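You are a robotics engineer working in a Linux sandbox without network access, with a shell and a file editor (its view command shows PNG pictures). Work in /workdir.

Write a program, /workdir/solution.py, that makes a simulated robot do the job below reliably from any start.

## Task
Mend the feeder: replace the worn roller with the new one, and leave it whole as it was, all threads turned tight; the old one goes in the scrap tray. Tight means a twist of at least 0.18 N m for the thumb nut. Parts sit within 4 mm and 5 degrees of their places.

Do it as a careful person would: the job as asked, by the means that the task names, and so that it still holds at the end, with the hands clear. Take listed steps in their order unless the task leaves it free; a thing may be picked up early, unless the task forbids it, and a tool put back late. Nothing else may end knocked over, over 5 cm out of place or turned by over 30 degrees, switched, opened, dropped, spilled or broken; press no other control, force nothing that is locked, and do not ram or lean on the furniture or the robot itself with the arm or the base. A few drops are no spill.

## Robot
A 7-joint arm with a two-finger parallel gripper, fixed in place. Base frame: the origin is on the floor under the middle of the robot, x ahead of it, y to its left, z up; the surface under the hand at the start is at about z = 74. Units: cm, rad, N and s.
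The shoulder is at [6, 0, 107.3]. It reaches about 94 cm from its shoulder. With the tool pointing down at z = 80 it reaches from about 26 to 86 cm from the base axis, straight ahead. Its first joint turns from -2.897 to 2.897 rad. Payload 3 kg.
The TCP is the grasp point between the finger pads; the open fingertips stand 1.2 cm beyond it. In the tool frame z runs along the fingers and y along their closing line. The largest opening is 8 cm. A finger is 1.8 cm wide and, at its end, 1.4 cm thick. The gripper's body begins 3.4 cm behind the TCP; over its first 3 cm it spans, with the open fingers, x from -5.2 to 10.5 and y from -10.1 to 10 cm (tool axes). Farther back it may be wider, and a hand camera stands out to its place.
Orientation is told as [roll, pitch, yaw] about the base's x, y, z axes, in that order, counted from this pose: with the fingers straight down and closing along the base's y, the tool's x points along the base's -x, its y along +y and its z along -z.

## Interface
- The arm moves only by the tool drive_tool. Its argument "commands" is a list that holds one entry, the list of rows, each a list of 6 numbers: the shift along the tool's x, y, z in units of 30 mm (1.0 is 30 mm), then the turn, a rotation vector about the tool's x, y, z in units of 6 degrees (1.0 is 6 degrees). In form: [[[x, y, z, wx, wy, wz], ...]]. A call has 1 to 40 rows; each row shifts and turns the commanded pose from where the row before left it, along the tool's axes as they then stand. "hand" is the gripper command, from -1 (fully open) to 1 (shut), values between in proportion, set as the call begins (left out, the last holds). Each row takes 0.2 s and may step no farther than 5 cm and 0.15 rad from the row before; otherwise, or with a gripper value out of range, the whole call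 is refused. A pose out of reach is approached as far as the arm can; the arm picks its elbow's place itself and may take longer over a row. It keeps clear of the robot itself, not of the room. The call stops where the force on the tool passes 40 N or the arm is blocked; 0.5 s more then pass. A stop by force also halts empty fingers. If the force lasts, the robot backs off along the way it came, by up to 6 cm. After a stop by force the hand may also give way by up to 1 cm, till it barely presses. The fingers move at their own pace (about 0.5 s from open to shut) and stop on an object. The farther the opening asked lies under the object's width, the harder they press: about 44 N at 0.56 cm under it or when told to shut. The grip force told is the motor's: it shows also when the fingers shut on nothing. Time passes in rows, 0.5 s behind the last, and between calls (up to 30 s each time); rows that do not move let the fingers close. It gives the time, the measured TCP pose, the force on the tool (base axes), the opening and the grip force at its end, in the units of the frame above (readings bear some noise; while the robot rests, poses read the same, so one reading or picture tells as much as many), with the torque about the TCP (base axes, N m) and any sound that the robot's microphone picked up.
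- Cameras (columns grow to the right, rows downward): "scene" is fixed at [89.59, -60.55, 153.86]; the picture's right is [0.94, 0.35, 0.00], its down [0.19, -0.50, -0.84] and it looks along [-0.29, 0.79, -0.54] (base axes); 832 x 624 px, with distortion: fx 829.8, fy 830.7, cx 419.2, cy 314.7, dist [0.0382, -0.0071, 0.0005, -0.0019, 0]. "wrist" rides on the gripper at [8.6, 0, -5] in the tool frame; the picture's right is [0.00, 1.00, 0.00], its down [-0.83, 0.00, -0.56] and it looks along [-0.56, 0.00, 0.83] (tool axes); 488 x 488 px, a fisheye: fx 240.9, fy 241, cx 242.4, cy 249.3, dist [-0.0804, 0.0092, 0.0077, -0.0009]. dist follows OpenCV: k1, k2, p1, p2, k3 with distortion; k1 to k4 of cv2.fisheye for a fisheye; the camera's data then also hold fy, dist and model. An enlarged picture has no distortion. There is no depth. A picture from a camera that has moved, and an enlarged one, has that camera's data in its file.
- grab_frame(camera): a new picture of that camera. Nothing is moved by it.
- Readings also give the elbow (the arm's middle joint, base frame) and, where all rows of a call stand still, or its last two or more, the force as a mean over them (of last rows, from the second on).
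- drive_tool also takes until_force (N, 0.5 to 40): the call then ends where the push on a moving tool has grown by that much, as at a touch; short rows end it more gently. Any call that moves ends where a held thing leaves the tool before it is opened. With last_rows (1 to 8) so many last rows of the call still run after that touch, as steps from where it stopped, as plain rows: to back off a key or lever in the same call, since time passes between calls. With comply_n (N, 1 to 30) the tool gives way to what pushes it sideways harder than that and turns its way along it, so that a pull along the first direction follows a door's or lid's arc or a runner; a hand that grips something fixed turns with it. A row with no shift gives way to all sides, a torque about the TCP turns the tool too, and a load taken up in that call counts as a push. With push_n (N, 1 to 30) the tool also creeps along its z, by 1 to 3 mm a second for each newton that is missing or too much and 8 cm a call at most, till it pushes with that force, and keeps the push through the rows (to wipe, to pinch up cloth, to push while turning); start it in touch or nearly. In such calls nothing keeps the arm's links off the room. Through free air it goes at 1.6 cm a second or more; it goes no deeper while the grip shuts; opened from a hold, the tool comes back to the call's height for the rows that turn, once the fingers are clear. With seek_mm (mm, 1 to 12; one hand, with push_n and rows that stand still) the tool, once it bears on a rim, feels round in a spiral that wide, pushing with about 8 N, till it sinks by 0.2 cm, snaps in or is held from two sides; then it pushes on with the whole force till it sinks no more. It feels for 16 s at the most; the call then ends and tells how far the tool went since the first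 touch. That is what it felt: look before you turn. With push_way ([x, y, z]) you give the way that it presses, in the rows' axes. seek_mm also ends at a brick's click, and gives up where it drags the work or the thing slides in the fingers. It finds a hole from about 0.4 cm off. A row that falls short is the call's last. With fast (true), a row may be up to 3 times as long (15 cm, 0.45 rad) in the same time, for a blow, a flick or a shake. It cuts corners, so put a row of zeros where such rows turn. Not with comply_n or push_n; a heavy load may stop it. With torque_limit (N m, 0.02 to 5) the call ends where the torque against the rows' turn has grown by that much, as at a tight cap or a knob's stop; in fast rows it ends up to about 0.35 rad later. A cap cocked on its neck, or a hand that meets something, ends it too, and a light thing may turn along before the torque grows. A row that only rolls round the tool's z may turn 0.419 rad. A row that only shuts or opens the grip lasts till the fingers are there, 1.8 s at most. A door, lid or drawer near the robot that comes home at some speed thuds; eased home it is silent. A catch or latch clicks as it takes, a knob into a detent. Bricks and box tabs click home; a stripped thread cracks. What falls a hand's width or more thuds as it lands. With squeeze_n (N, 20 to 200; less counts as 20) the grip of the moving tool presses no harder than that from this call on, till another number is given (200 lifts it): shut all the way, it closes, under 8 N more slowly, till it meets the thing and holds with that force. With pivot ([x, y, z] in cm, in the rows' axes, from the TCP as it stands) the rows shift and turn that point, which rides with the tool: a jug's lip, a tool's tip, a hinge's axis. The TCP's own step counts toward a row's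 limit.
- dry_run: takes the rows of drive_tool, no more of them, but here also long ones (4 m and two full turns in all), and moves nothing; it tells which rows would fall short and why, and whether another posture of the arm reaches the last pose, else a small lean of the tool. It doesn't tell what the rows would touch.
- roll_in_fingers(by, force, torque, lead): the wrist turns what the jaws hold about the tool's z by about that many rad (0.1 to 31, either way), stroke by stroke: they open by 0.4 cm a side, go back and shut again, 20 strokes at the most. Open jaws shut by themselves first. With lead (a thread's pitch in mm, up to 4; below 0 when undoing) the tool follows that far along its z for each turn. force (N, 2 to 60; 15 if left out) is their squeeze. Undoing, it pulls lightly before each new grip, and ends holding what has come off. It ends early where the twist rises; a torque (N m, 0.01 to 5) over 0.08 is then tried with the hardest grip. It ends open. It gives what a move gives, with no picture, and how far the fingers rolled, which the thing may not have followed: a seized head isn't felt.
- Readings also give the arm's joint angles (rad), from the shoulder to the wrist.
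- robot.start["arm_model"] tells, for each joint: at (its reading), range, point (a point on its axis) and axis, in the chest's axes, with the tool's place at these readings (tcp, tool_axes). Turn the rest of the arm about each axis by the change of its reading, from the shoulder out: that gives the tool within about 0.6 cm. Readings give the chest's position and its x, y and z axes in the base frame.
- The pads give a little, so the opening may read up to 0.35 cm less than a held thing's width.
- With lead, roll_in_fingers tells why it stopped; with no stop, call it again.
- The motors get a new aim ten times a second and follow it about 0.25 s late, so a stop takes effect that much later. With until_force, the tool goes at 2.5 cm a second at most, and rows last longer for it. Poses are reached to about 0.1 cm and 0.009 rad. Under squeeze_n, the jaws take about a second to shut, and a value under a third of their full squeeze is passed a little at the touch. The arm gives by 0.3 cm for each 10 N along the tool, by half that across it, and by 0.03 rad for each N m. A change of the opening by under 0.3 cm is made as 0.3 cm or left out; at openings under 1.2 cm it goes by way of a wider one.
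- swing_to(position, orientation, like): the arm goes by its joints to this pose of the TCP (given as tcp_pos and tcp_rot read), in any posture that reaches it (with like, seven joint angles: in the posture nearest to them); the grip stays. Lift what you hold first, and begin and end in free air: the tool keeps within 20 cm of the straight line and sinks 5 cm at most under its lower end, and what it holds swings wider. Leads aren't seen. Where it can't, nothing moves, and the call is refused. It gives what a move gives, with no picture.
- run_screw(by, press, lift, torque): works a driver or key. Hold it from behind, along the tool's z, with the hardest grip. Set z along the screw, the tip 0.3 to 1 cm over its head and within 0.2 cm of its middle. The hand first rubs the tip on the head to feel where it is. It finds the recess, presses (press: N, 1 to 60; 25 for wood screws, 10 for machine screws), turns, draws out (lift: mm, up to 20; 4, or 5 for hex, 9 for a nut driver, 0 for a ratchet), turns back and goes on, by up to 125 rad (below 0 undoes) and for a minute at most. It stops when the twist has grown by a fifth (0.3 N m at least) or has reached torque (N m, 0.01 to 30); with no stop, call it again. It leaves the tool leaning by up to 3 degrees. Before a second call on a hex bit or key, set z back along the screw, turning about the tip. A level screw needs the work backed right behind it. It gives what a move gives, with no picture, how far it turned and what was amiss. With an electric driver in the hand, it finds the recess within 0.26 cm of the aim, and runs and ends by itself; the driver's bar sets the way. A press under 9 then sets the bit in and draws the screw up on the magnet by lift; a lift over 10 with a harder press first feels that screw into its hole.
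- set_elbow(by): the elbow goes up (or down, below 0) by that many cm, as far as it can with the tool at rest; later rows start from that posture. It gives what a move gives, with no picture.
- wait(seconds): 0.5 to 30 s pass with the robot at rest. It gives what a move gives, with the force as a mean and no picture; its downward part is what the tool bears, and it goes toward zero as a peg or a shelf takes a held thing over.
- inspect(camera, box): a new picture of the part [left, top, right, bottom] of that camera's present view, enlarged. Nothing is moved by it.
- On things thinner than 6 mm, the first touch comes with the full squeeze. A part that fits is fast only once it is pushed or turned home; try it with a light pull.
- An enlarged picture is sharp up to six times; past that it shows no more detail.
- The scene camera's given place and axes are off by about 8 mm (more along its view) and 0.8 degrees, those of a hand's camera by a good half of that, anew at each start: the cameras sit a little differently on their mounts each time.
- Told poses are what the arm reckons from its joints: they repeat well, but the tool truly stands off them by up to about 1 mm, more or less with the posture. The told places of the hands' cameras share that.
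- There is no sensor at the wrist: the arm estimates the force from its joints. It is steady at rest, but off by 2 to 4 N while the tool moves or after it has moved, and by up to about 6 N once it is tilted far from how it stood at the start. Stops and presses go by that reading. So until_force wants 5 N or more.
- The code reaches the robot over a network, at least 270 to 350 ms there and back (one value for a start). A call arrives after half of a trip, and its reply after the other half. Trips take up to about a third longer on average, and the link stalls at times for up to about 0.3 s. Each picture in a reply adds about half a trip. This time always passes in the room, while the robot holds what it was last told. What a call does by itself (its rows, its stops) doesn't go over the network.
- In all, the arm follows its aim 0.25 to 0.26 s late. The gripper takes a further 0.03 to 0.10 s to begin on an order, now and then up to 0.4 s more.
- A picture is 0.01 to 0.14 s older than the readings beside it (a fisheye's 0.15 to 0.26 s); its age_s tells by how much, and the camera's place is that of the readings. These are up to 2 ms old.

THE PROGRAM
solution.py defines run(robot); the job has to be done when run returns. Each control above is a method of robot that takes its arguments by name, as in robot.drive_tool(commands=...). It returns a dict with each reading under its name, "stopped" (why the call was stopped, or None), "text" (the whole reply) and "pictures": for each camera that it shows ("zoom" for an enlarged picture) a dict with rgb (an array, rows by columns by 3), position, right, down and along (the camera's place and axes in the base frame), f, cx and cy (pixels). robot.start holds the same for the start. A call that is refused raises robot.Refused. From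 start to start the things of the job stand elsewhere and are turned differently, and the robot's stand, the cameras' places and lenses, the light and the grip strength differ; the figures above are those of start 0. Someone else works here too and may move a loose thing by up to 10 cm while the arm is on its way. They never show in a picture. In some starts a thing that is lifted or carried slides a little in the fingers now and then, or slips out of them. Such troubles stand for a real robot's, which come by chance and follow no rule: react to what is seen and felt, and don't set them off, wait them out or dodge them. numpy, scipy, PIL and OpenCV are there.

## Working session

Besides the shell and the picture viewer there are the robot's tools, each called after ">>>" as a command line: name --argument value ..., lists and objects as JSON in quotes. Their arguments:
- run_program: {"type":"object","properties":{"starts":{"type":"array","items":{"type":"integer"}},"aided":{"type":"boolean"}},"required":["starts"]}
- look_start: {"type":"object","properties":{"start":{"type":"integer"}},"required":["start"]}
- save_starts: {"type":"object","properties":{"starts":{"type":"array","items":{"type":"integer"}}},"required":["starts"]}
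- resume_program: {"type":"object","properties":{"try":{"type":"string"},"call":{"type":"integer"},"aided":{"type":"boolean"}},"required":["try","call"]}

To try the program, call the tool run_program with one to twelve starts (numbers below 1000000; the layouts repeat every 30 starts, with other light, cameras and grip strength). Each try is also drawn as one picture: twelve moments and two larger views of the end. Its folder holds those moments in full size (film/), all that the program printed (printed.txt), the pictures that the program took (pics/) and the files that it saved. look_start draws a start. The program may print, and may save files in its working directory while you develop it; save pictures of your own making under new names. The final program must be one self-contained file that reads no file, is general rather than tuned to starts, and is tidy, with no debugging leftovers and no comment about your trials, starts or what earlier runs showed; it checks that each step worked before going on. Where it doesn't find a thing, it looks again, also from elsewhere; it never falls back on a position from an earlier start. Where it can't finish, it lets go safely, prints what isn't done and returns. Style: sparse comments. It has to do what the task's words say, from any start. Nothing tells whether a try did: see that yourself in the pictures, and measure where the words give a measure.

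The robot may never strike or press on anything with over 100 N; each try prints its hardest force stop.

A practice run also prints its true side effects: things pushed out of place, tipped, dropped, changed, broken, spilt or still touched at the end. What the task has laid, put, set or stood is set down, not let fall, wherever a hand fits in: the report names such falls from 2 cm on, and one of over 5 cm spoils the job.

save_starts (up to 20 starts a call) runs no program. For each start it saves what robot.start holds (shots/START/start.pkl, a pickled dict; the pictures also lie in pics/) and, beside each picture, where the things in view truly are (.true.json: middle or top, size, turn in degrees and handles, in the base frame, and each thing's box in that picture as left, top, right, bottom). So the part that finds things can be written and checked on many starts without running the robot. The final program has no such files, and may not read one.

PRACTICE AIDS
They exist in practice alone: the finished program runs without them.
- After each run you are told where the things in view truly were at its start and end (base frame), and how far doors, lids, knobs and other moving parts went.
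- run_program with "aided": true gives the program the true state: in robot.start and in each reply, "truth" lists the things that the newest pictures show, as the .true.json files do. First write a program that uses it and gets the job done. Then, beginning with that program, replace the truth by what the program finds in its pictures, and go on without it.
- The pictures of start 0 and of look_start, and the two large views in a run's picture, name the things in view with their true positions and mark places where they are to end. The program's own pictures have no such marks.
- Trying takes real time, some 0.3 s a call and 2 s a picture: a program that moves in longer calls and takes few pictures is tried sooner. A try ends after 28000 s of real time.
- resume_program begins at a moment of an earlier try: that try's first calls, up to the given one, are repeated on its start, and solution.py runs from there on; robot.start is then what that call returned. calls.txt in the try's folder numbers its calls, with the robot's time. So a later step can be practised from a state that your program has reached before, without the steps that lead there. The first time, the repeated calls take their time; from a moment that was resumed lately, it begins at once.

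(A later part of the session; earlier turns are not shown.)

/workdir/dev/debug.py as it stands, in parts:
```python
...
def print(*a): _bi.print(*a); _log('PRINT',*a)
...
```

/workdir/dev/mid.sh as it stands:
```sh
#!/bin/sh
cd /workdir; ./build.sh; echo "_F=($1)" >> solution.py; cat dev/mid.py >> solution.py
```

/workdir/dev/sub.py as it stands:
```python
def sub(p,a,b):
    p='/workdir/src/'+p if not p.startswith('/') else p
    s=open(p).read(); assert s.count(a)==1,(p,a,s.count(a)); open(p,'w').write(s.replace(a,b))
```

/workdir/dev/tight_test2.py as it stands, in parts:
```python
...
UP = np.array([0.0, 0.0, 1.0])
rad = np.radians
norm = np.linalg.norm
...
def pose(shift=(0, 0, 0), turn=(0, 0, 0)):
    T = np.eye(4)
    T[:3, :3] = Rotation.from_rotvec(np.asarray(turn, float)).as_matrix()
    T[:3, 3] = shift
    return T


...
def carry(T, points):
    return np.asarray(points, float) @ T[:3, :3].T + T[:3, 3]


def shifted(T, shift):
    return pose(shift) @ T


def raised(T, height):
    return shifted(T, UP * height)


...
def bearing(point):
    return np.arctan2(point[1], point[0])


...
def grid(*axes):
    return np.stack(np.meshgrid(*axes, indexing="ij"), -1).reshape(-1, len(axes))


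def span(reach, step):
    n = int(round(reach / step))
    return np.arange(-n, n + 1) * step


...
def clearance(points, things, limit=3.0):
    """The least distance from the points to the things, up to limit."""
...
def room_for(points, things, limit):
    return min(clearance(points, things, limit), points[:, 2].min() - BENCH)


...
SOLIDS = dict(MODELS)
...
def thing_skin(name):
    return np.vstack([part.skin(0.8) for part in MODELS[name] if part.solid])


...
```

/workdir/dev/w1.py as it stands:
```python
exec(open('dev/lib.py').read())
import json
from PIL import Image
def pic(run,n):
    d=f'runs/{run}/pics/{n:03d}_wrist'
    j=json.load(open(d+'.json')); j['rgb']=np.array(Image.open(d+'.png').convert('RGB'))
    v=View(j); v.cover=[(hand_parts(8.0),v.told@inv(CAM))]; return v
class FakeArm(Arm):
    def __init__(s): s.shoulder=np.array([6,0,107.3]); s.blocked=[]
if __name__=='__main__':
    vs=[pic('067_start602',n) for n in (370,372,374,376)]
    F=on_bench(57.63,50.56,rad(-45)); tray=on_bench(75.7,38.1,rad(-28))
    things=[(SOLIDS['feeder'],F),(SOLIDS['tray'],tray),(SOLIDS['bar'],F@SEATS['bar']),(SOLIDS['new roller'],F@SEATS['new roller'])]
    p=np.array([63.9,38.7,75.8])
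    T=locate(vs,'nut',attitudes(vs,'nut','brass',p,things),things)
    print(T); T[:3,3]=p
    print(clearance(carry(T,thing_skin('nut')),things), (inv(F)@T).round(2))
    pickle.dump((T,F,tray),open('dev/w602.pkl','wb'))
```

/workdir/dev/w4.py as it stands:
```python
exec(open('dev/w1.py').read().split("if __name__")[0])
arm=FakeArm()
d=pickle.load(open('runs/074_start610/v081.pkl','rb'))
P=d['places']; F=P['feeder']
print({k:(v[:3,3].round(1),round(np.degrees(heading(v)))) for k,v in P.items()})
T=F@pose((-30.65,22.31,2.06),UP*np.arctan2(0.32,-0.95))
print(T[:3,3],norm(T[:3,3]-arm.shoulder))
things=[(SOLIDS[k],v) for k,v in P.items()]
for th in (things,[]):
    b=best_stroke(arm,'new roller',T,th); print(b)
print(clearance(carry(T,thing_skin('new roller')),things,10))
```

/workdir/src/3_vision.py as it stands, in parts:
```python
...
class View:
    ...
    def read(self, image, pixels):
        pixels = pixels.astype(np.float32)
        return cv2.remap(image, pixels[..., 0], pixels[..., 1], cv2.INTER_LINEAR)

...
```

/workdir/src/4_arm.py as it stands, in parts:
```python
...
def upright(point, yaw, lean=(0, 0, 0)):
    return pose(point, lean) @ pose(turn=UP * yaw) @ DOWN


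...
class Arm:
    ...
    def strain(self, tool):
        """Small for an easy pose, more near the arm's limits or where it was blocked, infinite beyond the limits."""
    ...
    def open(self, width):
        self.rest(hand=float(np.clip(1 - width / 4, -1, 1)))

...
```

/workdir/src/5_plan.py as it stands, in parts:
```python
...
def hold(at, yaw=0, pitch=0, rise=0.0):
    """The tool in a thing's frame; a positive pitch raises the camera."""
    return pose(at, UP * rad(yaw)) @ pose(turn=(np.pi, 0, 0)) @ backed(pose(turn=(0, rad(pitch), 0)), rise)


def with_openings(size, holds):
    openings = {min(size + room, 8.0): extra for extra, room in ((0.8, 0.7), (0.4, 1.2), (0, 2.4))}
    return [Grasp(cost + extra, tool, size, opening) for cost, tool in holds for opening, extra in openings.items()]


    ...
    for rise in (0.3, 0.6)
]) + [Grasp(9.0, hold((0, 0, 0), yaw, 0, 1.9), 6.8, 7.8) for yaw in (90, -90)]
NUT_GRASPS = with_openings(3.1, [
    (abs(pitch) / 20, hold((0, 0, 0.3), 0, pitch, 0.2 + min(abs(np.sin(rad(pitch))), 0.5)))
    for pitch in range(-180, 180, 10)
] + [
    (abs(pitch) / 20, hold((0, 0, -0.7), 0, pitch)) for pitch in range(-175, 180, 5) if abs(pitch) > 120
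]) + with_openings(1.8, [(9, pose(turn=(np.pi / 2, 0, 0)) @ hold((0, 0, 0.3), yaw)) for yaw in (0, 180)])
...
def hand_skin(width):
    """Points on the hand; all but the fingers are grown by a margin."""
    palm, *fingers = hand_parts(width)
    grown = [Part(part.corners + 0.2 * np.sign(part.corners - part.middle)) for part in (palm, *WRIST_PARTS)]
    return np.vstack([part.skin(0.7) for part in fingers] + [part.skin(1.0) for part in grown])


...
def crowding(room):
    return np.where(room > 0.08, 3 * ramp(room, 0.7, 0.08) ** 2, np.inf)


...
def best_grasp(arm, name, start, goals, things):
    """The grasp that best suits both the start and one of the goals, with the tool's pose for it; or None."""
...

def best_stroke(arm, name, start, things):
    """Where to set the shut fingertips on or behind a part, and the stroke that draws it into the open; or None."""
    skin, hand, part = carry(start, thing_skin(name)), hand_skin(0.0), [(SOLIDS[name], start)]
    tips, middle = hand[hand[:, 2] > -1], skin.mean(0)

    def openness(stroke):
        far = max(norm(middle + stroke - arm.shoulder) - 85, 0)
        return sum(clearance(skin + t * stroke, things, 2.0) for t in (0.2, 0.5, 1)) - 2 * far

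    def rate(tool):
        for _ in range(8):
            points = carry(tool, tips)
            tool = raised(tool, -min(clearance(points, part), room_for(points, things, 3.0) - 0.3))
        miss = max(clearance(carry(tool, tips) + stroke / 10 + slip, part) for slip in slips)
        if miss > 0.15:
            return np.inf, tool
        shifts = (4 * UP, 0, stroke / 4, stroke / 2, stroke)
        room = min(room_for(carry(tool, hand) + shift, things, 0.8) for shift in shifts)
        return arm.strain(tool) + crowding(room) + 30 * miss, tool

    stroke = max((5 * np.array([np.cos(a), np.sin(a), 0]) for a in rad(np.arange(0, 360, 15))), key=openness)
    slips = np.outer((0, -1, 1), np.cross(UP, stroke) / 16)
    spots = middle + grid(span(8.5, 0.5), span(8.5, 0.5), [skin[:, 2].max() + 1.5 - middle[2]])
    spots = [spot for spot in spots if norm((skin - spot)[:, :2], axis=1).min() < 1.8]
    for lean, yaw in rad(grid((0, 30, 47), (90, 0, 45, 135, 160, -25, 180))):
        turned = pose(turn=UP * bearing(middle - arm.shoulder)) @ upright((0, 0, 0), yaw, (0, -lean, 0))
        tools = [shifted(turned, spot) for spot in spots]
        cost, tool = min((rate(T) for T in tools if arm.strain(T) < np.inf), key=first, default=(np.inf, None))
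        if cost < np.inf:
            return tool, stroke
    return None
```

```bash
cd /workdir && cat >> dev/w4.py <<'E'
name='new roller'; start=T
skin, hand, part = carry(start, thing_skin(name)), hand_skin(0.0), [(SOLIDS[name], start)]
tips, middle = hand[hand[:, 2] > -1], skin.mean(0)
spots = middle + grid(span(8.5, 0.5), span(8.5, 0.5), [skin[:, 2].max() + 1.5 - middle[2]])
spots = [spot for spot in spots if norm((skin - spot)[:, :2], axis=1).min() < 1.8]
for sa in (195,165,150):
  stroke=5*np.array([np.cos(rad(sa)),np.sin(rad(sa)),0]); slips = np.outer((0, -1, 1), np.cross(UP, stroke) / 16)
  for lean in (30,40,47,55):
    for yaw in (90,0,45,135,160,-25,180,-60):
        turned = pose(turn=UP * bearing(middle - arm.shoulder)) @ upright((0, 0, 0), rad(yaw), (0, -rad(lean), 0))
        res=[]
        for sp in spots:
            tool=shifted(turned,sp)
            if arm.strain(tool)==np.inf: continue
            for _ in range(8):
                points = carry(tool, tips)
                tool = raised(tool, -min(clearance(points, part), room_for(points, things, 3.0) - 0.3))
            if arm.strain(tool)==np.inf: continue
            miss = max(clearance(carry(tool, tips) + stroke / 10 + slip, part) for slip in slips)
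            if miss<0.3:
                room=min(room_for(carry(tool, hand) + shift, things, 0.8) for shift in (4 * UP, 0, stroke / 4, stroke / 2, stroke))
                res.append((round(miss,2),round(room,2),(tool[:3,3]-middle).round(1).tolist()))
        if res: print(sa,lean,yaw,sorted(res)[:3])
E
timeout 550 python3 dev/w4.py
```

```text
{'feeder': (array([71.7, -4.8, 74. ]), -90), 'bar': (array([50.9,  1.1, 74.7]), -90), 'worn roller': (array([ 76.3, -31.2,  76.4]), -77), 'board': (array([88.3, -6. , 74. ]), -88), 'tray': (array([ 76.3, -31.6,  74. ]), 102), 'cradle': (array([63.1, 11.5, 74. ]), 80), 'nut': (array([ 58.7, -13.9,  74.9]), 178)}
[94.026231   25.7956226  76.05896593] 96.90218624823882
None
(array([[ 0.29034937, -0.65261835,  0.6998475 , 92.90038161],
       [-0.95692071, -0.19801779,  0.21234809, 22.82248902],
       [-0.        , -0.7313537 , -0.68199836, 79.80961573],
       [ 0.        ,  0.        ,  0.        ,  1.        ]]), array([-4.82962913, -1.29409523,  0.        ]))
4.917678386101549
195 30 90 [(np.float64(0.17), np.float64(-1.34), [-3.5, -7.0, 0.9]), (np.float64(0.18), np.float64(-0.84), [-3.5, -4.5, 2.2]), (np.float64(0.19), np.float64(-1.31), [-3.5, -6.5, 1.0])]
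195 30 0 [(np.float64(0.2), np.float64(-2.88), [-3.0, -7.0, 1.2]), (np.float64(0.21), np.float64(-2.54), [-3.5, -6.0, 1.0]), (np.float64(0.21), np.float64(-2.53), [-3.5, -6.5, 1.0])]
195 30 45 [(np.float64(0.17), np.float64(-2.72), [-4.0, -6.5, 0.7]), (np.float64(0.18), np.float64(-2.84), [-3.5, -6.5, 0.9]), (np.float64(0.19), np.float64(-0.6), [-4.0, -4.0, 2.0])]
195 30 135 [(np.float64(0.18), np.float64(-2.73), [-3.0, -7.0, 1.2]), (np.float64(0.18), np.float64(-1.08), [-3.5, -4.5, 2.2]), (np.float64(0.19), np.float64(-2.64), [-3.5, -7.0, 0.9])]
195 30 160 [(np.float64(0.2), np.float64(-0.66), [-3.5, -7.5, 0.9]), (np.float64(0.21), np.float64(-0.93), [-3.0, -6.5, 1.3]), (np.float64(0.22), np.float64(-0.49), [-3.0, -5.0, 2.4])]
195 30 -25 [(np.float64(0.21), np.float64(-0.05), [-3.0, -5.0, 2.4]), (np.float64(0.23), np.float64(-0.52), [-3.0, -6.0, 1.3]), (np.float64(0.24), np.float64(-0.53), [-3.0, -7.5, 1.2])]
195 30 180 [(np.float64(0.21), np.float64(-2.54), [-3.5, -6.0, 1.0]), (np.float64(0.21), np.float64(-2.53), [-3.5, -6.5, 1.0]), (np.float64(0.21), np.float64(-1.44), [-3.5, -3.0, 2.5])]
195 30 -60 [(np.float64(0.17), np.float64(-0.68), [-3.0, -7.5, 1.1]), (np.float64(0.18), 0.8, [-3.5, -4.5, 2.3]), (np.float64(0.19), np.float64(-0.1), [-3.5, -6.5, 1.0])]
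195 40 90 [(np.float64(0.03), np.float64(-1.94), [-1.5, -6.0, 2.2]), (np.float64(0.12), np.float64(-1.93), [-1.5, -6.5, 2.2]), (np.float64(0.18), np.float64(-1.37), [-2.5, -7.0, 1.4])]
195 40 0 [(np.float64(0.01), np.float64(-3.3), [-1.5, -6.5, 1.9]), (np.float64(0.02), np.float64(-3.28), [-1.5, -7.0, 1.9]), (np.float64(0.08), np.float64(-3.28), [-1.5, -7.5, 1.9])]
195 40 45 [(np.float64(0.05), np.float64(-3.91), [-1.5, -7.5, 1.8]), (np.float64(0.13), np.float64(-4.41), [-1.5, -8.0, 1.1]), (np.float64(0.15), np.float64(-3.45), [-1.5, -7.0, 2.1])]
195 40 135 [(np.float64(-0.03), np.float64(-3.16), [-2.0, -8.0, 0.8]), (np.float64(0.13), np.float64(-2.71), [-2.0, -7.0, 1.7]), (np.float64(0.14), np.float64(-1.93), [-1.5, -5.5, 2.7])]
195 40 160 [(np.float64(-0.17), np.float64(-2.19), [-1.5, -7.5, 1.3]), (np.float64(-0.13), np.float64(-2.14), [-1.5, -7.0, 1.5]), (np.float64(0.12), np.float64(-1.48), [-1.5, -5.0, 3.1])]
195 40 -25 [(np.float64(-0.21), np.float64(-1.91), [-1.5, -7.5, 1.1]), (np.float64(-0.16), np.float64(-1.83), [-1.5, -7.0, 1.4]), (np.float64(0.05), np.float64(-1.99), [-1.5, -8.0, 0.9])]
195 40 180 [(np.float64(0.01), np.float64(-3.3), [-1.5, -6.5, 1.9]), (np.float64(0.02), np.float64(-3.28), [-1.5, -7.0, 1.9]), (np.float64(0.08), np.float64(-3.28), [-1.5, -7.5, 1.9])]
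195 40 -60 [(np.float64(0.07), np.float64(-0.74), [-2.0, -7.0, 1.6]), (np.float64(0.1), np.float64(-1.46), [-2.0, -8.0, 0.3]), (np.float64(0.1), np.float64(-0.85), [-2.5, -8.0, 0.9])]
195 47 90 [(np.float64(-0.0), np.float64(-1.56), [-1.5, -6.0, 2.2]), (np.float64(0.02), np.float64(-1.54), [-1.5, -6.5, 2.3]), (np.float64(0.1), np.float64(-0.98), [-1.5, -3.0, 3.8])]
195 47 0 [(np.float64(0.03), np.float64(-2.92), [-1.5, -6.5, 1.9]), (np.float64(0.03), np.float64(-2.75), [-1.0, -5.0, 3.4]), (np.float64(0.04), np.float64(-2.13), [-1.5, -3.5, 3.4])]
195 47 45 [(np.float64(0.17), np.float64(-3.11), [-1.5, -6.5, 2.4]), (np.float64(0.21), np.float64(-2.34), [-1.0, -5.5, 3.2]), (np.float64(0.22), np.float64(-1.9), [-1.0, -5.0, 3.4])]
195 47 135 [(np.float64(0.04), np.float64(-2.44), [-1.5, -6.5, 1.6]), (np.float64(0.1), np.float64(-1.6), [-1.5, -5.5, 2.6]), (np.float64(0.1), np.float64(-0.97), [-1.5, -4.5, 3.2])]
195 47 160 [(np.float64(-0.11), np.float64(-2.2), [-1.5, -6.5, 1.5]), (np.float64(0.03), np.float64(-1.97), [-1.0, -5.5, 3.0]), (np.float64(0.07), np.float64(-1.44), [-1.5, -4.0, 3.4])]
195 47 -25 [(np.float64(-0.15), np.float64(-1.98), [-1.5, -6.5, 1.4]), (np.float64(0.05), np.float64(-1.75), [-1.0, -5.5, 2.9]), (np.float64(0.13), np.float64(-1.27), [-1.5, -5.5, 3.0])]
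195 47 180 [(np.float64(0.03), np.float64(-2.92), [-1.5, -6.5, 1.9]), (np.float64(0.03), np.float64(-2.75), [-1.0, -5.0, 3.4]), (np.float64(0.04), np.float64(-2.13), [-1.5, -3.5, 3.4])]
195 47 -60 [(np.float64(0.01), np.float64(-0.53), [-1.5, -6.0, 2.4]), (np.float64(0.15), np.float64(-0.65), [-1.5, -6.5, 2.3]), (np.float64(0.21), np.float64(0.1), [-1.5, -5.0, 3.1])]
165 30 90 [(np.float64(0.18), np.float64(-1.34), [-3.5, -7.0, 0.9]), (np.float64(0.18), np.float64(-1.29), [-3.5, -6.0, 1.1]), (np.float64(0.21), np.float64(-0.84), [-3.5, -4.5, 2.2])]
165 30 0 [(np.float64(0.18), np.float64(-2.87), [-3.0, -7.5, 1.1]), (np.float64(0.18), np.float64(-1.44), [-3.5, -3.0, 2.5]), (np.float64(0.21), np.float64(-2.38), [-3.0, -5.0, 2.4])]
165 30 45 [(np.float64(0.19), np.float64(-2.72), [-4.0, -6.5, 0.7]), (np.float64(0.19), np.float64(-2.24), [-3.5, -6.0, 1.1]), (np.float64(0.19), np.float64(-2.0), [-3.5, -5.5, 1.2])]
165 30 135 [(np.float64(0.17), np.float64(-2.92), [-3.5, -7.5, 0.8]), (np.float64(0.17), np.float64(-2.64), [-3.5, -7.0, 0.9]), (np.float64(0.17), np.float64(-1.08), [-3.5, -4.5, 2.2])]
165 30 160 [(np.float64(0.17), np.float64(-0.98), [-3.0, -6.0, 1.3]), (np.float64(0.21), np.float64(-0.66), [-3.5, -7.5, 0.9]), (np.float64(0.23), np.float64(-0.93), [-3.0, -6.5, 1.3])]
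165 30 -25 [(np.float64(0.18), np.float64(-0.52), [-3.0, -6.0, 1.3]), (np.float64(0.21), np.float64(-0.53), [-3.0, -7.5, 1.2]), (np.float64(0.22), np.float64(-0.49), [-3.0, -6.5, 1.3])]
165 30 180 [(np.float64(0.18), np.float64(-2.87), [-3.0, -7.5, 1.1]), (np.float64(0.18), np.float64(-1.44), [-3.5, -3.0, 2.5]), (np.float64(0.21), np.float64(-2.85), [-3.0, -7.0, 1.2])]
165 30 -60 [(np.float64(0.18), np.float64(-0.62), [-3.0, -7.0, 1.2]), (np.float64(0.19), np.float64(-0.35), [-3.5, -7.5, 0.8]), (np.float64(0.2), np.float64(-0.68), [-3.0, -7.5, 1.1])]
165 40 90 [(np.float64(0.06), np.float64(-1.94), [-1.5, -6.0, 2.2]), (np.float64(0.1), np.float64(-1.93), [-1.5, -6.5, 2.2]), (np.float64(0.15), np.float64(-1.48), [-2.0, -5.5, 2.3])]
165 40 0 [(np.float64(-0.01), np.float64(-3.3), [-1.5, -6.5, 1.9]), (np.float64(0.04), np.float64(-3.28), [-1.5, -7.5, 1.9]), (np.float64(0.05), np.float64(-3.28), [-1.5, -7.0, 1.9])]
165 40 45 [(np.float64(-0.07), np.float64(-4.41), [-1.5, -8.0, 1.1]), (np.float64(0.03), np.float64(-3.91), [-1.5, -7.5, 1.8]), (np.float64(0.13), np.float64(-3.95), [-2.0, -8.0, 1.5])]
165 40 135 [(np.float64(-0.22), np.float64(-3.16), [-2.0, -8.0, 0.8]), (np.float64(0.01), np.float64(-1.93), [-1.5, -5.5, 2.7]), (np.float64(0.07), np.float64(-2.62), [-1.5, -6.5, 1.9])]
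165 40 160 [(np.float64(-0.21), np.float64(-2.19), [-1.5, -7.5, 1.3]), (np.float64(-0.13), np.float64(-2.14), [-1.5, -7.0, 1.5]), (np.float64(-0.06), np.float64(-2.29), [-1.5, -8.0, 1.1])]
165 40 -25 [(np.float64(-0.34), np.float64(-1.91), [-1.5, -7.5, 1.1]), (np.float64(-0.2), np.float64(-1.83), [-1.5, -7.0, 1.4]), (np.float64(-0.14), np.float64(-1.99), [-1.5, -8.0, 0.9])]
165 40 180 [(np.float64(-0.01), np.float64(-3.3), [-1.5, -6.5, 1.9]), (np.float64(0.04), np.float64(-3.28), [-1.5, -7.5, 1.9]), (np.float64(0.05), np.float64(-3.28), [-1.5, -7.0, 1.9])]
165 40 -60 [(np.float64(-0.1), np.float64(-1.46), [-2.0, -8.0, 0.3]), (np.float64(0.0), np.float64(-1.04), [-1.5, -7.0, 1.6]), (np.float64(0.05), np.float64(-0.74), [-2.0, -7.0, 1.6])]
165 47 90 [(np.float64(-0.0), np.float64(-1.56), [-1.5, -6.0, 2.2]), (np.float64(0.03), np.float64(-1.54), [-1.5, -6.5, 2.3]), (np.float64(0.08), np.float64(-0.98), [-1.5, -3.0, 3.8])]
165 47 0 [(np.float64(0.03), np.float64(-2.92), [-1.5, -6.5, 1.9]), (np.float64(0.03), np.float64(-2.75), [-1.0, -5.0, 3.4]), (np.float64(0.05), np.float64(-2.34), [-1.5, -4.0, 3.4])]
165 47 45 [(np.float64(0.03), np.float64(-3.11), [-1.5, -6.5, 2.4]), (np.float64(0.03), np.float64(-1.84), [-1.0, -5.0, 3.4]), (np.float64(0.12), np.float64(-2.34), [-1.0, -5.5, 3.2])]
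165 47 135 [(np.float64(-0.08), np.float64(-2.44), [-1.5, -6.5, 1.6]), (np.float64(-0.01), np.float64(-1.6), [-1.5, -5.5, 2.6]), (np.float64(0.07), np.float64(-0.97), [-1.5, -4.5, 3.2])]
165 47 160 [(np.float64(-0.27), np.float64(-2.2), [-1.5, -6.5, 1.5]), (np.float64(0.04), np.float64(-1.97), [-1.0, -5.5, 3.0]), (np.float64(0.05), np.float64(-1.32), [-1.5, -3.0, 3.7])]
165 47 -25 [(np.float64(-0.33), np.float64(-1.98), [-1.5, -6.5, 1.4]), (np.float64(-0.02), np.float64(-1.75), [-1.0, -5.5, 2.9]), (np.float64(0.08), np.float64(-1.02), [-1.5, -3.0, 3.8])]
165 47 180 [(np.float64(0.03), np.float64(-2.92), [-1.5, -6.5, 1.9]), (np.float64(0.03), np.float64(-2.75), [-1.0, -5.0, 3.4]), (np.float64(0.05), np.float64(-2.34), [-1.5, -4.0, 3.4])]
165 47 -60 [(np.float64(0.03), np.float64(-0.53), [-1.5, -6.0, 2.4]), (np.float64(0.06), np.float64(-0.65), [-1.5, -6.5, 2.3]), (np.float64(0.14), np.float64(0.1), [-1.5, -5.0, 3.1])]
150 30 90 [(np.float64(0.1), np.float64(-1.93), [-3.0, -8.0, 0.5]), (np.float64(0.13), np.float64(-1.24), [-3.0, -5.5, 2.2]), (np.float64(0.17), np.float64(-1.34), [-3.5, -7.5, 0.9])]
150 30 0 [(np.float64(0.17), np.float64(-2.88), [-3.0, -7.0, 1.2]), (np.float64(0.18), np.float64(-2.53), [-3.5, -6.5, 1.0]), (np.float64(0.2), np.float64(-2.87), [-3.0, -7.5, 1.1])]
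150 30 45 [(np.float64(0.12), np.float64(-2.74), [-3.5, -6.5, 0.9]), (np.float64(0.18), np.float64(-2.24), [-3.5, -6.0, 1.1]), (np.float64(0.18), np.float64(-1.09), [-3.5, -4.5, 2.2])]
150 30 135 [(np.float64(0.18), np.float64(-2.64), [-3.5, -7.0, 0.9]), (np.float64(0.18), np.float64(-2.02), [-3.0, -6.0, 1.4]), (np.float64(0.2), np.float64(-2.92), [-3.5, -7.5, 0.8])]
150 30 160 [(np.float64(0.17), np.float64(-0.99), [-3.0, -7.0, 1.2]), (np.float64(0.21), np.float64(-0.98), [-3.0, -6.0, 1.3]), (np.float64(0.22), np.float64(-1.0), [-3.0, -8.0, 1.1])]
150 30 -25 [(np.float64(0.21), np.float64(-0.06), [-3.0, -5.5, 2.4]), (np.float64(0.22), np.float64(-0.52), [-3.0, -6.0, 1.3]), (np.float64(0.22), np.float64(-0.18), [-3.5, -6.5, 1.0])]
150 30 180 [(np.float64(0.18), np.float64(-2.53), [-3.5, -6.5, 1.0]), (np.float64(0.2), np.float64(-2.87), [-3.0, -7.5, 1.1]), (np.float64(0.2), np.float64(-2.81), [-3.0, -6.5, 1.3])]
150 30 -60 [(np.float64(0.16), np.float64(-0.69), [-3.0, -8.0, 1.0]), (np.float64(0.17), np.float64(-0.1), [-3.5, -6.5, 1.0]), (np.float64(0.18), np.float64(-0.68), [-3.0, -7.5, 1.1])]
150 40 90 [(np.float64(0.06), np.float64(-1.94), [-1.5, -6.0, 2.2]), (np.float64(0.07), np.float64(-2.1), [-1.5, -7.5, 1.8]), (np.float64(0.08), np.float64(-1.91), [-2.5, -8.0, 0.2])]
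150 40 0 [(np.float64(-0.01), np.float64(-3.3), [-1.5, -6.5, 1.9]), (np.float64(0.04), np.float64(-3.28), [-1.5, -7.5, 1.9]), (np.float64(0.07), np.float64(-3.35), [-1.5, -8.0, 1.7])]
150 40 45 [(np.float64(-0.2), np.float64(-4.41), [-1.5, -8.0, 1.1]), (np.float64(0.04), np.float64(-3.91), [-1.5, -7.5, 1.8]), (np.float64(0.07), np.float64(-3.45), [-1.5, -7.0, 2.1])]
150 40 135 [(np.float64(-0.3), np.float64(-3.16), [-2.0, -8.0, 0.8]), (np.float64(-0.07), np.float64(-2.62), [-1.5, -6.5, 1.9]), (np.float64(-0.01), np.float64(-2.12), [-1.5, -6.0, 2.6])]
150 40 160 [(np.float64(-0.27), np.float64(-2.19), [-1.5, -7.5, 1.3]), (np.float64(-0.19), np.float64(-2.29), [-1.5, -8.0, 1.1]), (np.float64(-0.18), np.float64(-2.14), [-1.5, -7.0, 1.5])]
150 40 -25 [(np.float64(-0.34), np.float64(-1.91), [-1.5, -7.5, 1.1]), (np.float64(-0.27), np.float64(-1.99), [-1.5, -8.0, 0.9]), (np.float64(-0.25), np.float64(-1.83), [-1.5, -7.0, 1.4])]
150 40 180 [(np.float64(-0.01), np.float64(-3.3), [-1.5, -6.5, 1.9]), (np.float64(0.04), np.float64(-3.28), [-1.5, -7.5, 1.9]), (np.float64(0.07), np.float64(-3.35), [-1.5, -8.0, 1.7])]
150 40 -60 [(np.float64(-0.16), np.float64(-1.46), [-2.0, -8.0, 0.3]), (np.float64(-0.02), np.float64(-1.04), [-1.5, -7.0, 1.6]), (np.float64(0.02), np.float64(-0.85), [-2.5, -8.0, 0.9])]
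150 47 90 [(np.float64(-0.0), np.float64(-1.56), [-1.5, -6.0, 2.2]), (np.float64(0.04), np.float64(-1.54), [-1.5, -6.5, 2.3]), (np.float64(0.09), np.float64(-0.98), [-1.5, -3.0, 3.8])]
150 47 0 [(np.float64(0.01), np.float64(-2.13), [-1.5, -3.5, 3.4]), (np.float64(0.02), np.float64(-2.92), [-1.5, -6.5, 1.9]), (np.float64(0.02), np.float64(-2.73), [-1.0, -5.5, 3.4])]
150 47 45 [(np.float64(-0.02), np.float64(-2.34), [-1.0, -5.5, 3.2]), (np.float64(0.01), np.float64(-1.84), [-1.0, -5.0, 3.4]), (np.float64(0.05), np.float64(-3.11), [-1.5, -6.5, 2.4])]
150 47 135 [(np.float64(-0.18), np.float64(-2.44), [-1.5, -6.5, 1.6]), (np.float64(-0.04), np.float64(-2.02), [-1.5, -6.0, 2.4]), (np.float64(0.0), np.float64(-1.6), [-1.5, -5.5, 2.6])]
150 47 160 [(np.float64(-0.25), np.float64(-2.2), [-1.5, -6.5, 1.5]), (np.float64(-0.05), np.float64(-1.97), [-1.0, -5.5, 3.0]), (np.float64(0.06), np.float64(-1.32), [-1.5, -3.0, 3.7])]
150 47 -25 [(np.float64(-0.3), np.float64(-1.98), [-1.5, -6.5, 1.4]), (np.float64(-0.07), np.float64(-1.75), [-1.0, -5.5, 2.9]), (np.float64(-0.0), np.float64(-1.79), [-1.0, -6.0, 2.8])]
150 47 180 [(np.float64(0.01), np.float64(-2.13), [-1.5, -3.5, 3.4]), (np.float64(0.02), np.float64(-2.92), [-1.5, -6.5, 1.9]), (np.float64(0.02), np.float64(-2.73), [-1.0, -5.5, 3.4])]
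150 47 -60 [(np.float64(0.02), np.float64(0.1), [-1.5, -5.0, 3.1]), (np.float64(0.08), np.float64(-0.65), [-1.5, -6.5, 2.3]), (np.float64(0.08), np.float64(-0.53), [-1.5, -6.0, 2.4])]
```

View /workdir/runs/074_start610/film.png

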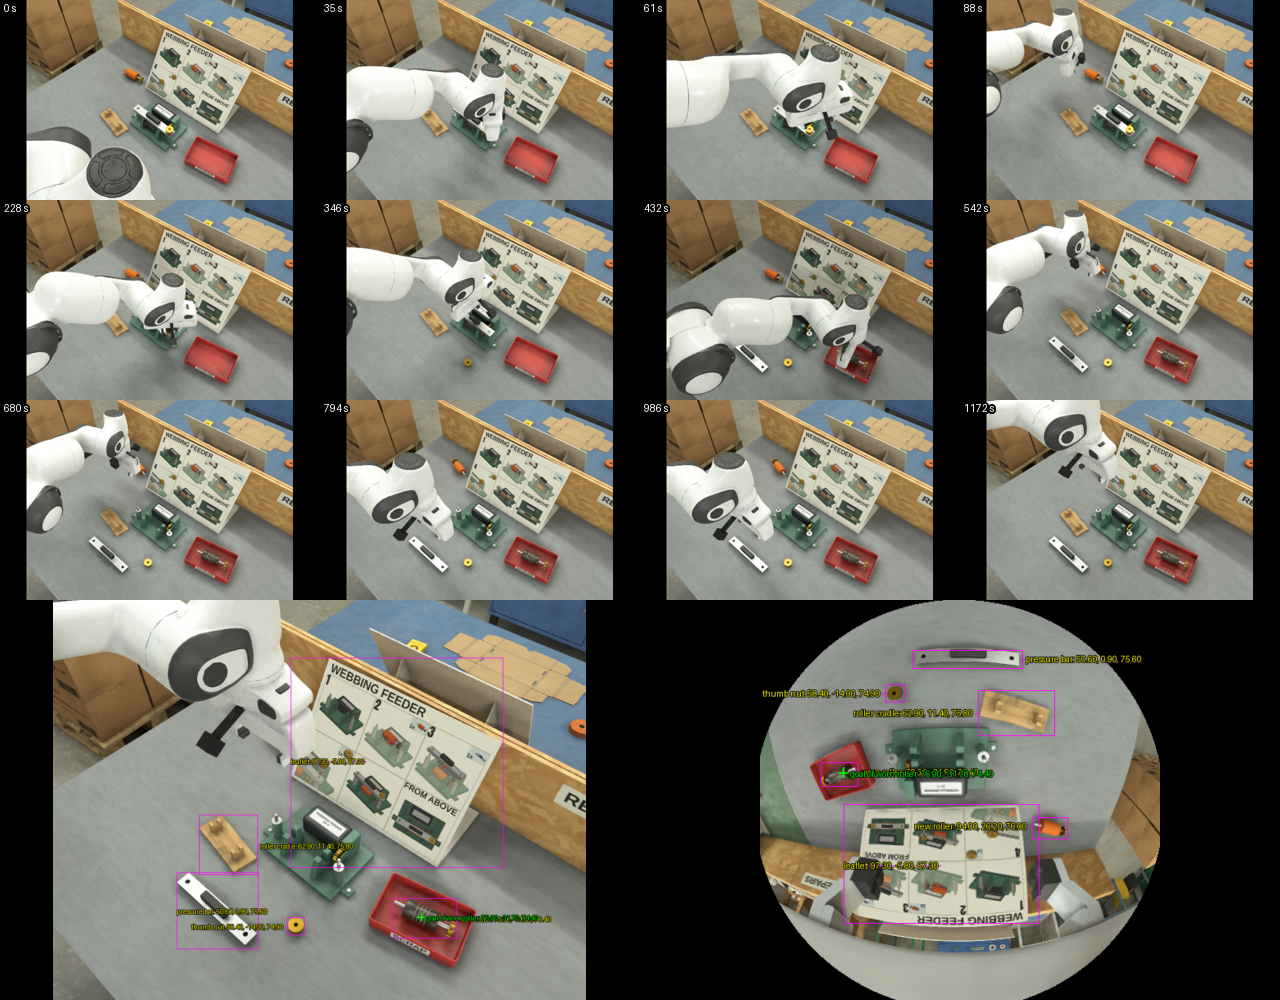

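```bash
cd /workdir && python3 - <<'E'
s=open('src/5_plan.py').read()
i=s.index('def best_stroke')
s=s[:i]+'''def best_stroke(arm, name, start, things):
    """Where to set the shut fingertips on or behind a part, and the stroke that draws it into the open; or None."""
    skin, hand, part = carry(start, thing_skin(name)), hand_skin(0.0), [(SOLIDS[name], start)]
    tips, middle = hand[hand[:, 2] > -1], skin.mean(0)

    def openness(stroke):
        far = max(norm(middle + stroke - arm.shoulder) - 85, 0)
        return sum(clearance(skin + t * stroke, things, 2.0) for t in (0.2, 0.5, 1)) - 2 * far

    def lowered(tool):
        for _ in range(8):
            points = carry(tool, tips)
            tool = raised(tool, -min(clearance(points, part), room_for(points, things, 3.0) - 0.3))
        return tool

    def rate(tool, stroke):
        slips = stroke / 10 + np.outer((0, -1, 1), np.cross(UP, stroke) / 16)
        miss = max(clearance(carry(tool, tips) + slip, part) for slip in slips)
        if miss > 0.15:
            return np.inf
        shifts = (4 * UP, 0, stroke / 4, stroke / 2, stroke)
        room = min(room_for(carry(tool, hand) + shift, things, 0.8) for shift in shifts)
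        return arm.strain(tool) + crowding(room) + 30 * miss - openness(stroke)

    strokes = sorted((5 * np.array([np.cos(a), np.sin(a), 0]) for a in rad(np.arange(0, 360, 20))), key=openness)[-5:]
    spots = middle + grid(span(8.5, 0.5), span(8.5, 0.5), [skin[:, 2].max() + 1.5 - middle[2]])
    spots = [spot for spot in spots if norm((skin - spot)[:, :2], axis=1).min() < 1.8]
    for lean, yaw in rad(grid((0, 30, 47), (90, 0, 45, 135, 160, -25, 180, -45, -60, -75))):
        turned = pose(turn=UP * bearing(middle - arm.shoulder)) @ upright((0, 0, 0), yaw, (0, -lean, 0))
        tools = [lowered(T) for T in (shifted(turned, spot) for spot in spots) if arm.strain(T) < np.inf]
        cost, plan = min(((rate(*plan), plan) for plan in product(tools, strokes)), key=first, default=(np.inf, None))
        if cost < np.inf:
            return plan
    return None


'''
open('src/5_plan.py','w').write(s)
E
head -10 dev/w4.py > dev/w5.py; time python3 dev/w5.py; timeout 500 python3 dev/w2.py
```

```text
{'feeder': (array([71.7, -4.8, 74. ]), -90), 'bar': (array([50.9,  1.1, 74.7]), -90), 'worn roller': (array([ 76.3, -31.2,  76.4]), -77), 'board': (array([88.3, -6. , 74. ]), -88), 'tray': (array([ 76.3, -31.6,  74. ]), 102), 'cradle': (array([63.1, 11.5, 74. ]), 80), 'nut': (array([ 58.7, -13.9,  74.9]), 178)}
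[94.026231   25.7956226  76.05896593] 96.90218624823882
(array([[-0.49494387,  0.72533183,  0.47846035, 90.90038161],
       [ 0.8592344 ,  0.49055129,  0.14517469, 20.82248902],
       [-0.12940952,  0.48296291, -0.8660254 , 77.0591959 ],
       [ 0.        ,  0.        ,  0.        ,  1.        ]]), array([-4.6984631 ,  1.71010072,  0.        ]))
(array([[ 0.87804519, -0.01059897,  0.47846035, 91.40038161],
       [-0.09100051, -0.98521227,  0.14517469, 20.82248902],
       [ 0.46984631, -0.17101007, -0.8660254 , 77.35234827],
       [ 0.        ,  0.        ,  0.        ,  1.        ]]), array([-2.5       , -4.33012702,  0.        ]))
602 grasp True 2.3 s rel [-0.5   0.02  2.67] z [-0.  0. -1.] y [-0.83 -0.56  0.  ] stroke [-3.8 -3.2  0. ] miss -0.06 stretch 60.98 room 0.29
602 flipped grasp False 2.9 s rel [-0.42 -0.01  2.4 ] z [-0.  0. -1.] y [-0.83 -0.56  0.  ] stroke [-2.5 -4.3  0. ] miss 0.01 stretch 61.07 room 0.28
610 grasp False 2.4 s rel [-3.14 -5.47  0.88] z [ 0.48  0.15 -0.87] y [0.38 0.85 0.35] stroke [-2.5 -4.3  0. ] miss 0.09 stretch 71.17 room 1.12
520 grasp False 1.0 s rel [-2.01 -5.09  1.58] z [ 0.48  0.13 -0.87] y [-0.84 -0.22 -0.5 ] stroke [-3.8 -3.2  0. ] miss -0.06 stretch 71.38 room 0.73
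r92 y0 grasp True 1.4 s rel [-5.45 -2.19  1.44] z [ 0.48  0.15 -0.87] y [-0.82 -0.27 -0.5 ] stroke [-4.7 -1.7  0. ] miss 0.01 stretch 68.58 room 1.24
r93.5 y0 grasp False 1.1 s rel [-5.45 -2.19  1.44] z [ 0.48  0.15 -0.87] y [-0.82 -0.26 -0.5 ] stroke [-4.7 -1.7  0. ] miss 0.01 stretch 69.97 room 1.24
r95 y0 grasp False 0.9 s rel [-5.45 -2.19  1.44] z [ 0.48  0.15 -0.87] y [-0.83 -0.26 -0.5 ] stroke [-4.7 -1.7  0. ] miss 0.01 stretch 71.37 room 1.24
r92 y45 grasp False 1.2 s rel [-2.48 -6.04  1.36] z [ 0.47  0.16 -0.87] y [-0.82 -0.27 -0.5 ] stroke [-4.7  1.7  0. ] miss -0.03 stretch 70.34 room 1.15
r93.5 y45 grasp False 0.9 s rel [-3.48 -6.54  0.85] z [ 0.47  0.16 -0.87] y [-0.82 -0.27 -0.5 ] stroke [-4.7  1.7  0. ] miss -0.0 stretch 70.81 room 0.64
r95 y45 grasp False 3.5 s no stroke
r92 y90 grasp False 3.3 s rel [-1.31 -5.45  1.09] z [ 0.47  0.16 -0.87] y [0.71 0.51 0.48] stroke [-4.7  1.7  0. ] miss -0.04 stretch 71.65 room 0.77
r93.5 y90 grasp False 3.2 s no stroke
r95 y90 grasp False 1.8 s no stroke
r92 y135 grasp False 1.7 s rel [-3.96  2.52  2.68] z [ 0.47  0.16 -0.87] y [-0.82 -0.28 -0.5 ] stroke [-5.  0.  0.] miss -0.37 stretch 71.18 room 2
r93.5 y135 grasp False 1.2 s rel [-6.46  4.52  1.46] z [ 0.47  0.16 -0.87] y [-0.82 -0.27 -0.5 ] stroke [-2.5 -4.3  0. ] miss -0.22 stretch 71.26 room 1.25
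r95 y135 grasp False 0.9 s rel [-6.46  0.02  0.36] z [ 0.48  0.15 -0.87] y [-0.82 -0.27 -0.5 ] stroke [-4.7  1.7  0. ] miss -0.02 stretch 71.35 room 0.15
r92 y180 grasp True 2.0 s rel [-5.05 -0.81  2.74] z [ 0.48  0.15 -0.87] y [-0.82 -0.27 -0.5 ] stroke [-4.7 -1.7  0. ] miss -0.36 stretch 69.08 room 2
r93.5 y180 grasp False 1.7 s rel [-5.05 -0.81  2.74] z [ 0.48  0.15 -0.87] y [-0.82 -0.26 -0.5 ] stroke [-4.7 -1.7  0. ] miss -0.37 stretch 70.47 room 2
r95 y180 grasp False 1.3 s rel [-6.05 -2.81  2.47] z [ 0.48  0.15 -0.87] y [-0.83 -0.26 -0.5 ] stroke [-4.7 -1.7  0. ] miss -0.0 stretch 70.4 room 2
real	0m4.545s
user	0m4.692s
sys	0m0.044s
```

```bash
cd /workdir && python3 - <<'E'
exec(open('dev/sub.py').read())
sub('5_plan.py','''        slips = stroke / 10 + np.outer((0, -1, 1), np.cross(UP, stroke) / 16)
        miss = max(clearance(carry(tool, tips) + slip, part) for slip in slips)
        if miss > 0.15:
            return np.inf
''','''        aside = np.cross(UP, stroke)
        slips = np.array([-stroke, stroke, stroke - aside, stroke + aside]) / 16
        back, ahead, left, right = (clearance(carry(tool, tips) + slip, part) for slip in slips)
        miss = max(ahead, left, right)
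        if miss > 0.1 or ahead > back + 0.05 or abs(left - right) > 0.15 + back - ahead:
            return np.inf
''')
sub('5_plan.py''''''','''for yaw in (90, -90)]
NUT_GRASPS''','''for yaw in (90, -90)] + [
    grasp for x, size in ((-5.3, 1.0), (6.4, 3.05)) for grasp in with_openings(size, [
        (20, hold((x, 0, 0), yaw, pitch, 0.3)) for yaw in (0, 180) for pitch in range(-45, 46, 15)])
]
NUT_GRASPS''')
E
cat >> dev/w5.py <<'E'
goals=[(0,pose((55,0,76))@pose(turn=(0,0,a))) for a in rad([0,90,180,270])]
for th in (things,[]):
    t=time.time(); print(best_grasp(arm,'new roller',T,goals,th),time.time()-t)
E
python3 dev/w5.py; timeout 500 python3 dev/w2.py; sh dev/mid.sh "57.63,50.56,-45"
```

```text
{'feeder': (array([71.7, -4.8, 74. ]), -90), 'bar': (array([50.9,  1.1, 74.7]), -90), 'worn roller': (array([ 76.3, -31.2,  76.4]), -77), 'board': (array([88.3, -6. , 74. ]), -88), 'tray': (array([ 76.3, -31.6,  74. ]), 102), 'cradle': (array([63.1, 11.5, 74. ]), 80), 'nut': (array([ 58.7, -13.9,  74.9]), 178)}
[94.026231   25.7956226  76.05896593] 96.90218624823882
None
(array([[ 0.29034937, -0.65261835,  0.6998475 , 92.90038161],
       [-0.95692071, -0.19801779,  0.21234809, 23.32248902],
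       [-0.        , -0.7313537 , -0.68199836, 79.81962371],
       [ 0.        ,  0.        ,  0.        ,  1.        ]]), array([-4.6984631 , -1.71010072,  0.        ]))
None 0.5305051803588867
None 0.3729135990142822
602 grasp True 2.0 s rel [-0.5  -0.48  2.76] z [-0.  0. -1.] y [-0.83 -0.56  0.  ] stroke [-3.8 -3.2  0. ] miss 0.0 stretch 60.69 room 0.47
602 flipped grasp False 2.4 s rel [-0.42 -0.01  2.4 ] z [-0.  0. -1.] y [-0.83 -0.56  0.  ] stroke [-2.5 -4.3  0. ] miss 0.01 stretch 61.07 room 0.28
610 grasp False 3.1 s rel [-2.64 -6.47  1.03] z [ 0.48  0.15 -0.87] y [0.73 0.49 0.48] stroke [-2.5 -4.3  0. ] miss 0.04 stretch 71.39 room 0.53
520 grasp False 4.6 s rel [-0.01 -5.59  3.3 ] z [ 0.71  0.18 -0.68] y [-0.66 -0.17 -0.73] stroke [-5.  0.  0.] miss 0.09 stretch 71.16 room 0.09
r92 y0 grasp True 1.3 s rel [-3.45 -0.19  3.13] z [ 0.48  0.15 -0.87] y [-0.82 -0.27 -0.5 ] stroke [-4.7 -1.7  0. ] miss 0.18 stretch 70.67 room 2
r93.5 y0 grasp True 1.1 s rel [-6.45 -2.69  0.9 ] z [ 0.48  0.15 -0.87] y [-0.82 -0.26 -0.5 ] stroke [-4.7 -1.7  0. ] miss 0.18 stretch 69.03 room 0.7
r95 y0 grasp False 0.9 s rel [-6.45 -2.69  0.9 ] z [ 0.48  0.15 -0.87] y [-0.83 -0.26 -0.5 ] stroke [-4.7 -1.7  0. ] miss 0.18 stretch 70.42 room 0.7
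r92 y45 grasp True 1.2 s rel [-1.48 -5.04  2.13] z [ 0.47  0.16 -0.87] y [-0.82 -0.27 -0.5 ] stroke [-4.7 -1.7  0. ] miss 0.0 stretch 71.36 room 1.12
r93.5 y45 grasp False 0.9 s rel [-2.98 -6.54  0.53] z [ 0.47  0.16 -0.87] y [-0.82 -0.27 -0.5 ] stroke [-4.7  1.7  0. ] miss -0.23 stretch 71.36 room 0.32
r95 y45 grasp False 3.4 s no stroke
r92 y90 grasp False 4.5 s rel [-2.31  4.05  2.67] z [ 0.69  0.23 -0.68] y [-0.68  0.51 -0.52] stroke [-2.5 -4.3  0. ] miss -0.08 stretch 71.61 room 0.52
r93.5 y90 grasp False 3.5 s no stroke
r95 y90 grasp False 2.0 s no stroke
r92 y135 grasp True 1.7 s rel [-4.46  1.52  2.58] z [ 0.47  0.16 -0.87] y [-0.82 -0.28 -0.5 ] stroke [-4.7  1.7  0. ] miss -0.33 stretch 70.41 room 2
r93.5 y135 grasp True 1.2 s rel [-4.46  1.52  2.59] z [ 0.47  0.16 -0.87] y [-0.82 -0.27 -0.5 ] stroke [-4.7  1.7  0. ] miss -0.33 stretch 71.79 room 2
r95 y135 grasp False 1.0 s rel [-6.96  3.52  2.12] z [ 0.48  0.15 -0.87] y [-0.82 -0.27 -0.5 ] stroke [-2.5 -4.3  0. ] miss 0.03 stretch 71.66 room 1.91
r92 y180 grasp True 1.8 s rel [-4.55 -1.81  2.48] z [ 0.48  0.15 -0.87] y [-0.82 -0.27 -0.5 ] stroke [-4.7 -1.7  0. ] miss -0.26 stretch 69.3 room 2
r93.5 y180 grasp True 1.6 s rel [-4.55 -1.81  2.48] z [ 0.48  0.15 -0.87] y [-0.82 -0.26 -0.5 ] stroke [-4.7 -1.7  0. ] miss -0.26 stretch 70.69 room 2
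r95 y180 grasp True 1.4 s rel [-7.05 -3.31  1.95] z [ 0.48  0.15 -0.87] y [-0.83 -0.26 -0.5 ] stroke [-4.7 -1.7  0. ] miss 0.16 stretch 69.45 room 1.74
```

>>> resume_program --try "067_start602" --call 341 --aided true

```text
start 602: the program ran to its end; ended at 1546 s after 227 calls; force stops 0; side effects: none; picture: runs/075_start602/film.png
truly, at the start (base frame, cm): new roller middle [38.4, 47.4, 76.0], turned -26.0 degrees; pressure bar middle [57.6, 50.6, 82.5], turned -45.0 degrees; thumb nut middle [63.9, 44.3, 83.2], turned -45.0 degrees; worn roller middle [58.0, 50.2, 78.5], turned -45.0 degrees; scrap tray top [75.5, 38.1, 74.4], turned -29.0 degrees
truly, at the end (base frame, cm): new roller middle [58.0, 50.2, 78.5], turned -45.0 degrees; pressure bar middle [57.7, 50.6, 82.5], turned -45.0 degrees; thumb nut middle [63.9, 44.3, 83.2], turned 61.0 degrees; worn roller middle [76.0, 38.4, 76.4], turned -28.0 degrees; scrap tray top [75.8, 38.0, 74.4], turned -28.0 degrees; roller cradle middle [43.9, 70.4, 75.8], turned -54.0 degrees; leaflet middle [82.5, 60.3, 87.3], turned -43.0 degrees
Trying to screw the thumb nut on tight: the hand cannot get at the nut.
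Trying to screw the thumb nut on tight: the hand cannot get at the nut.
The feeder is mended.
```

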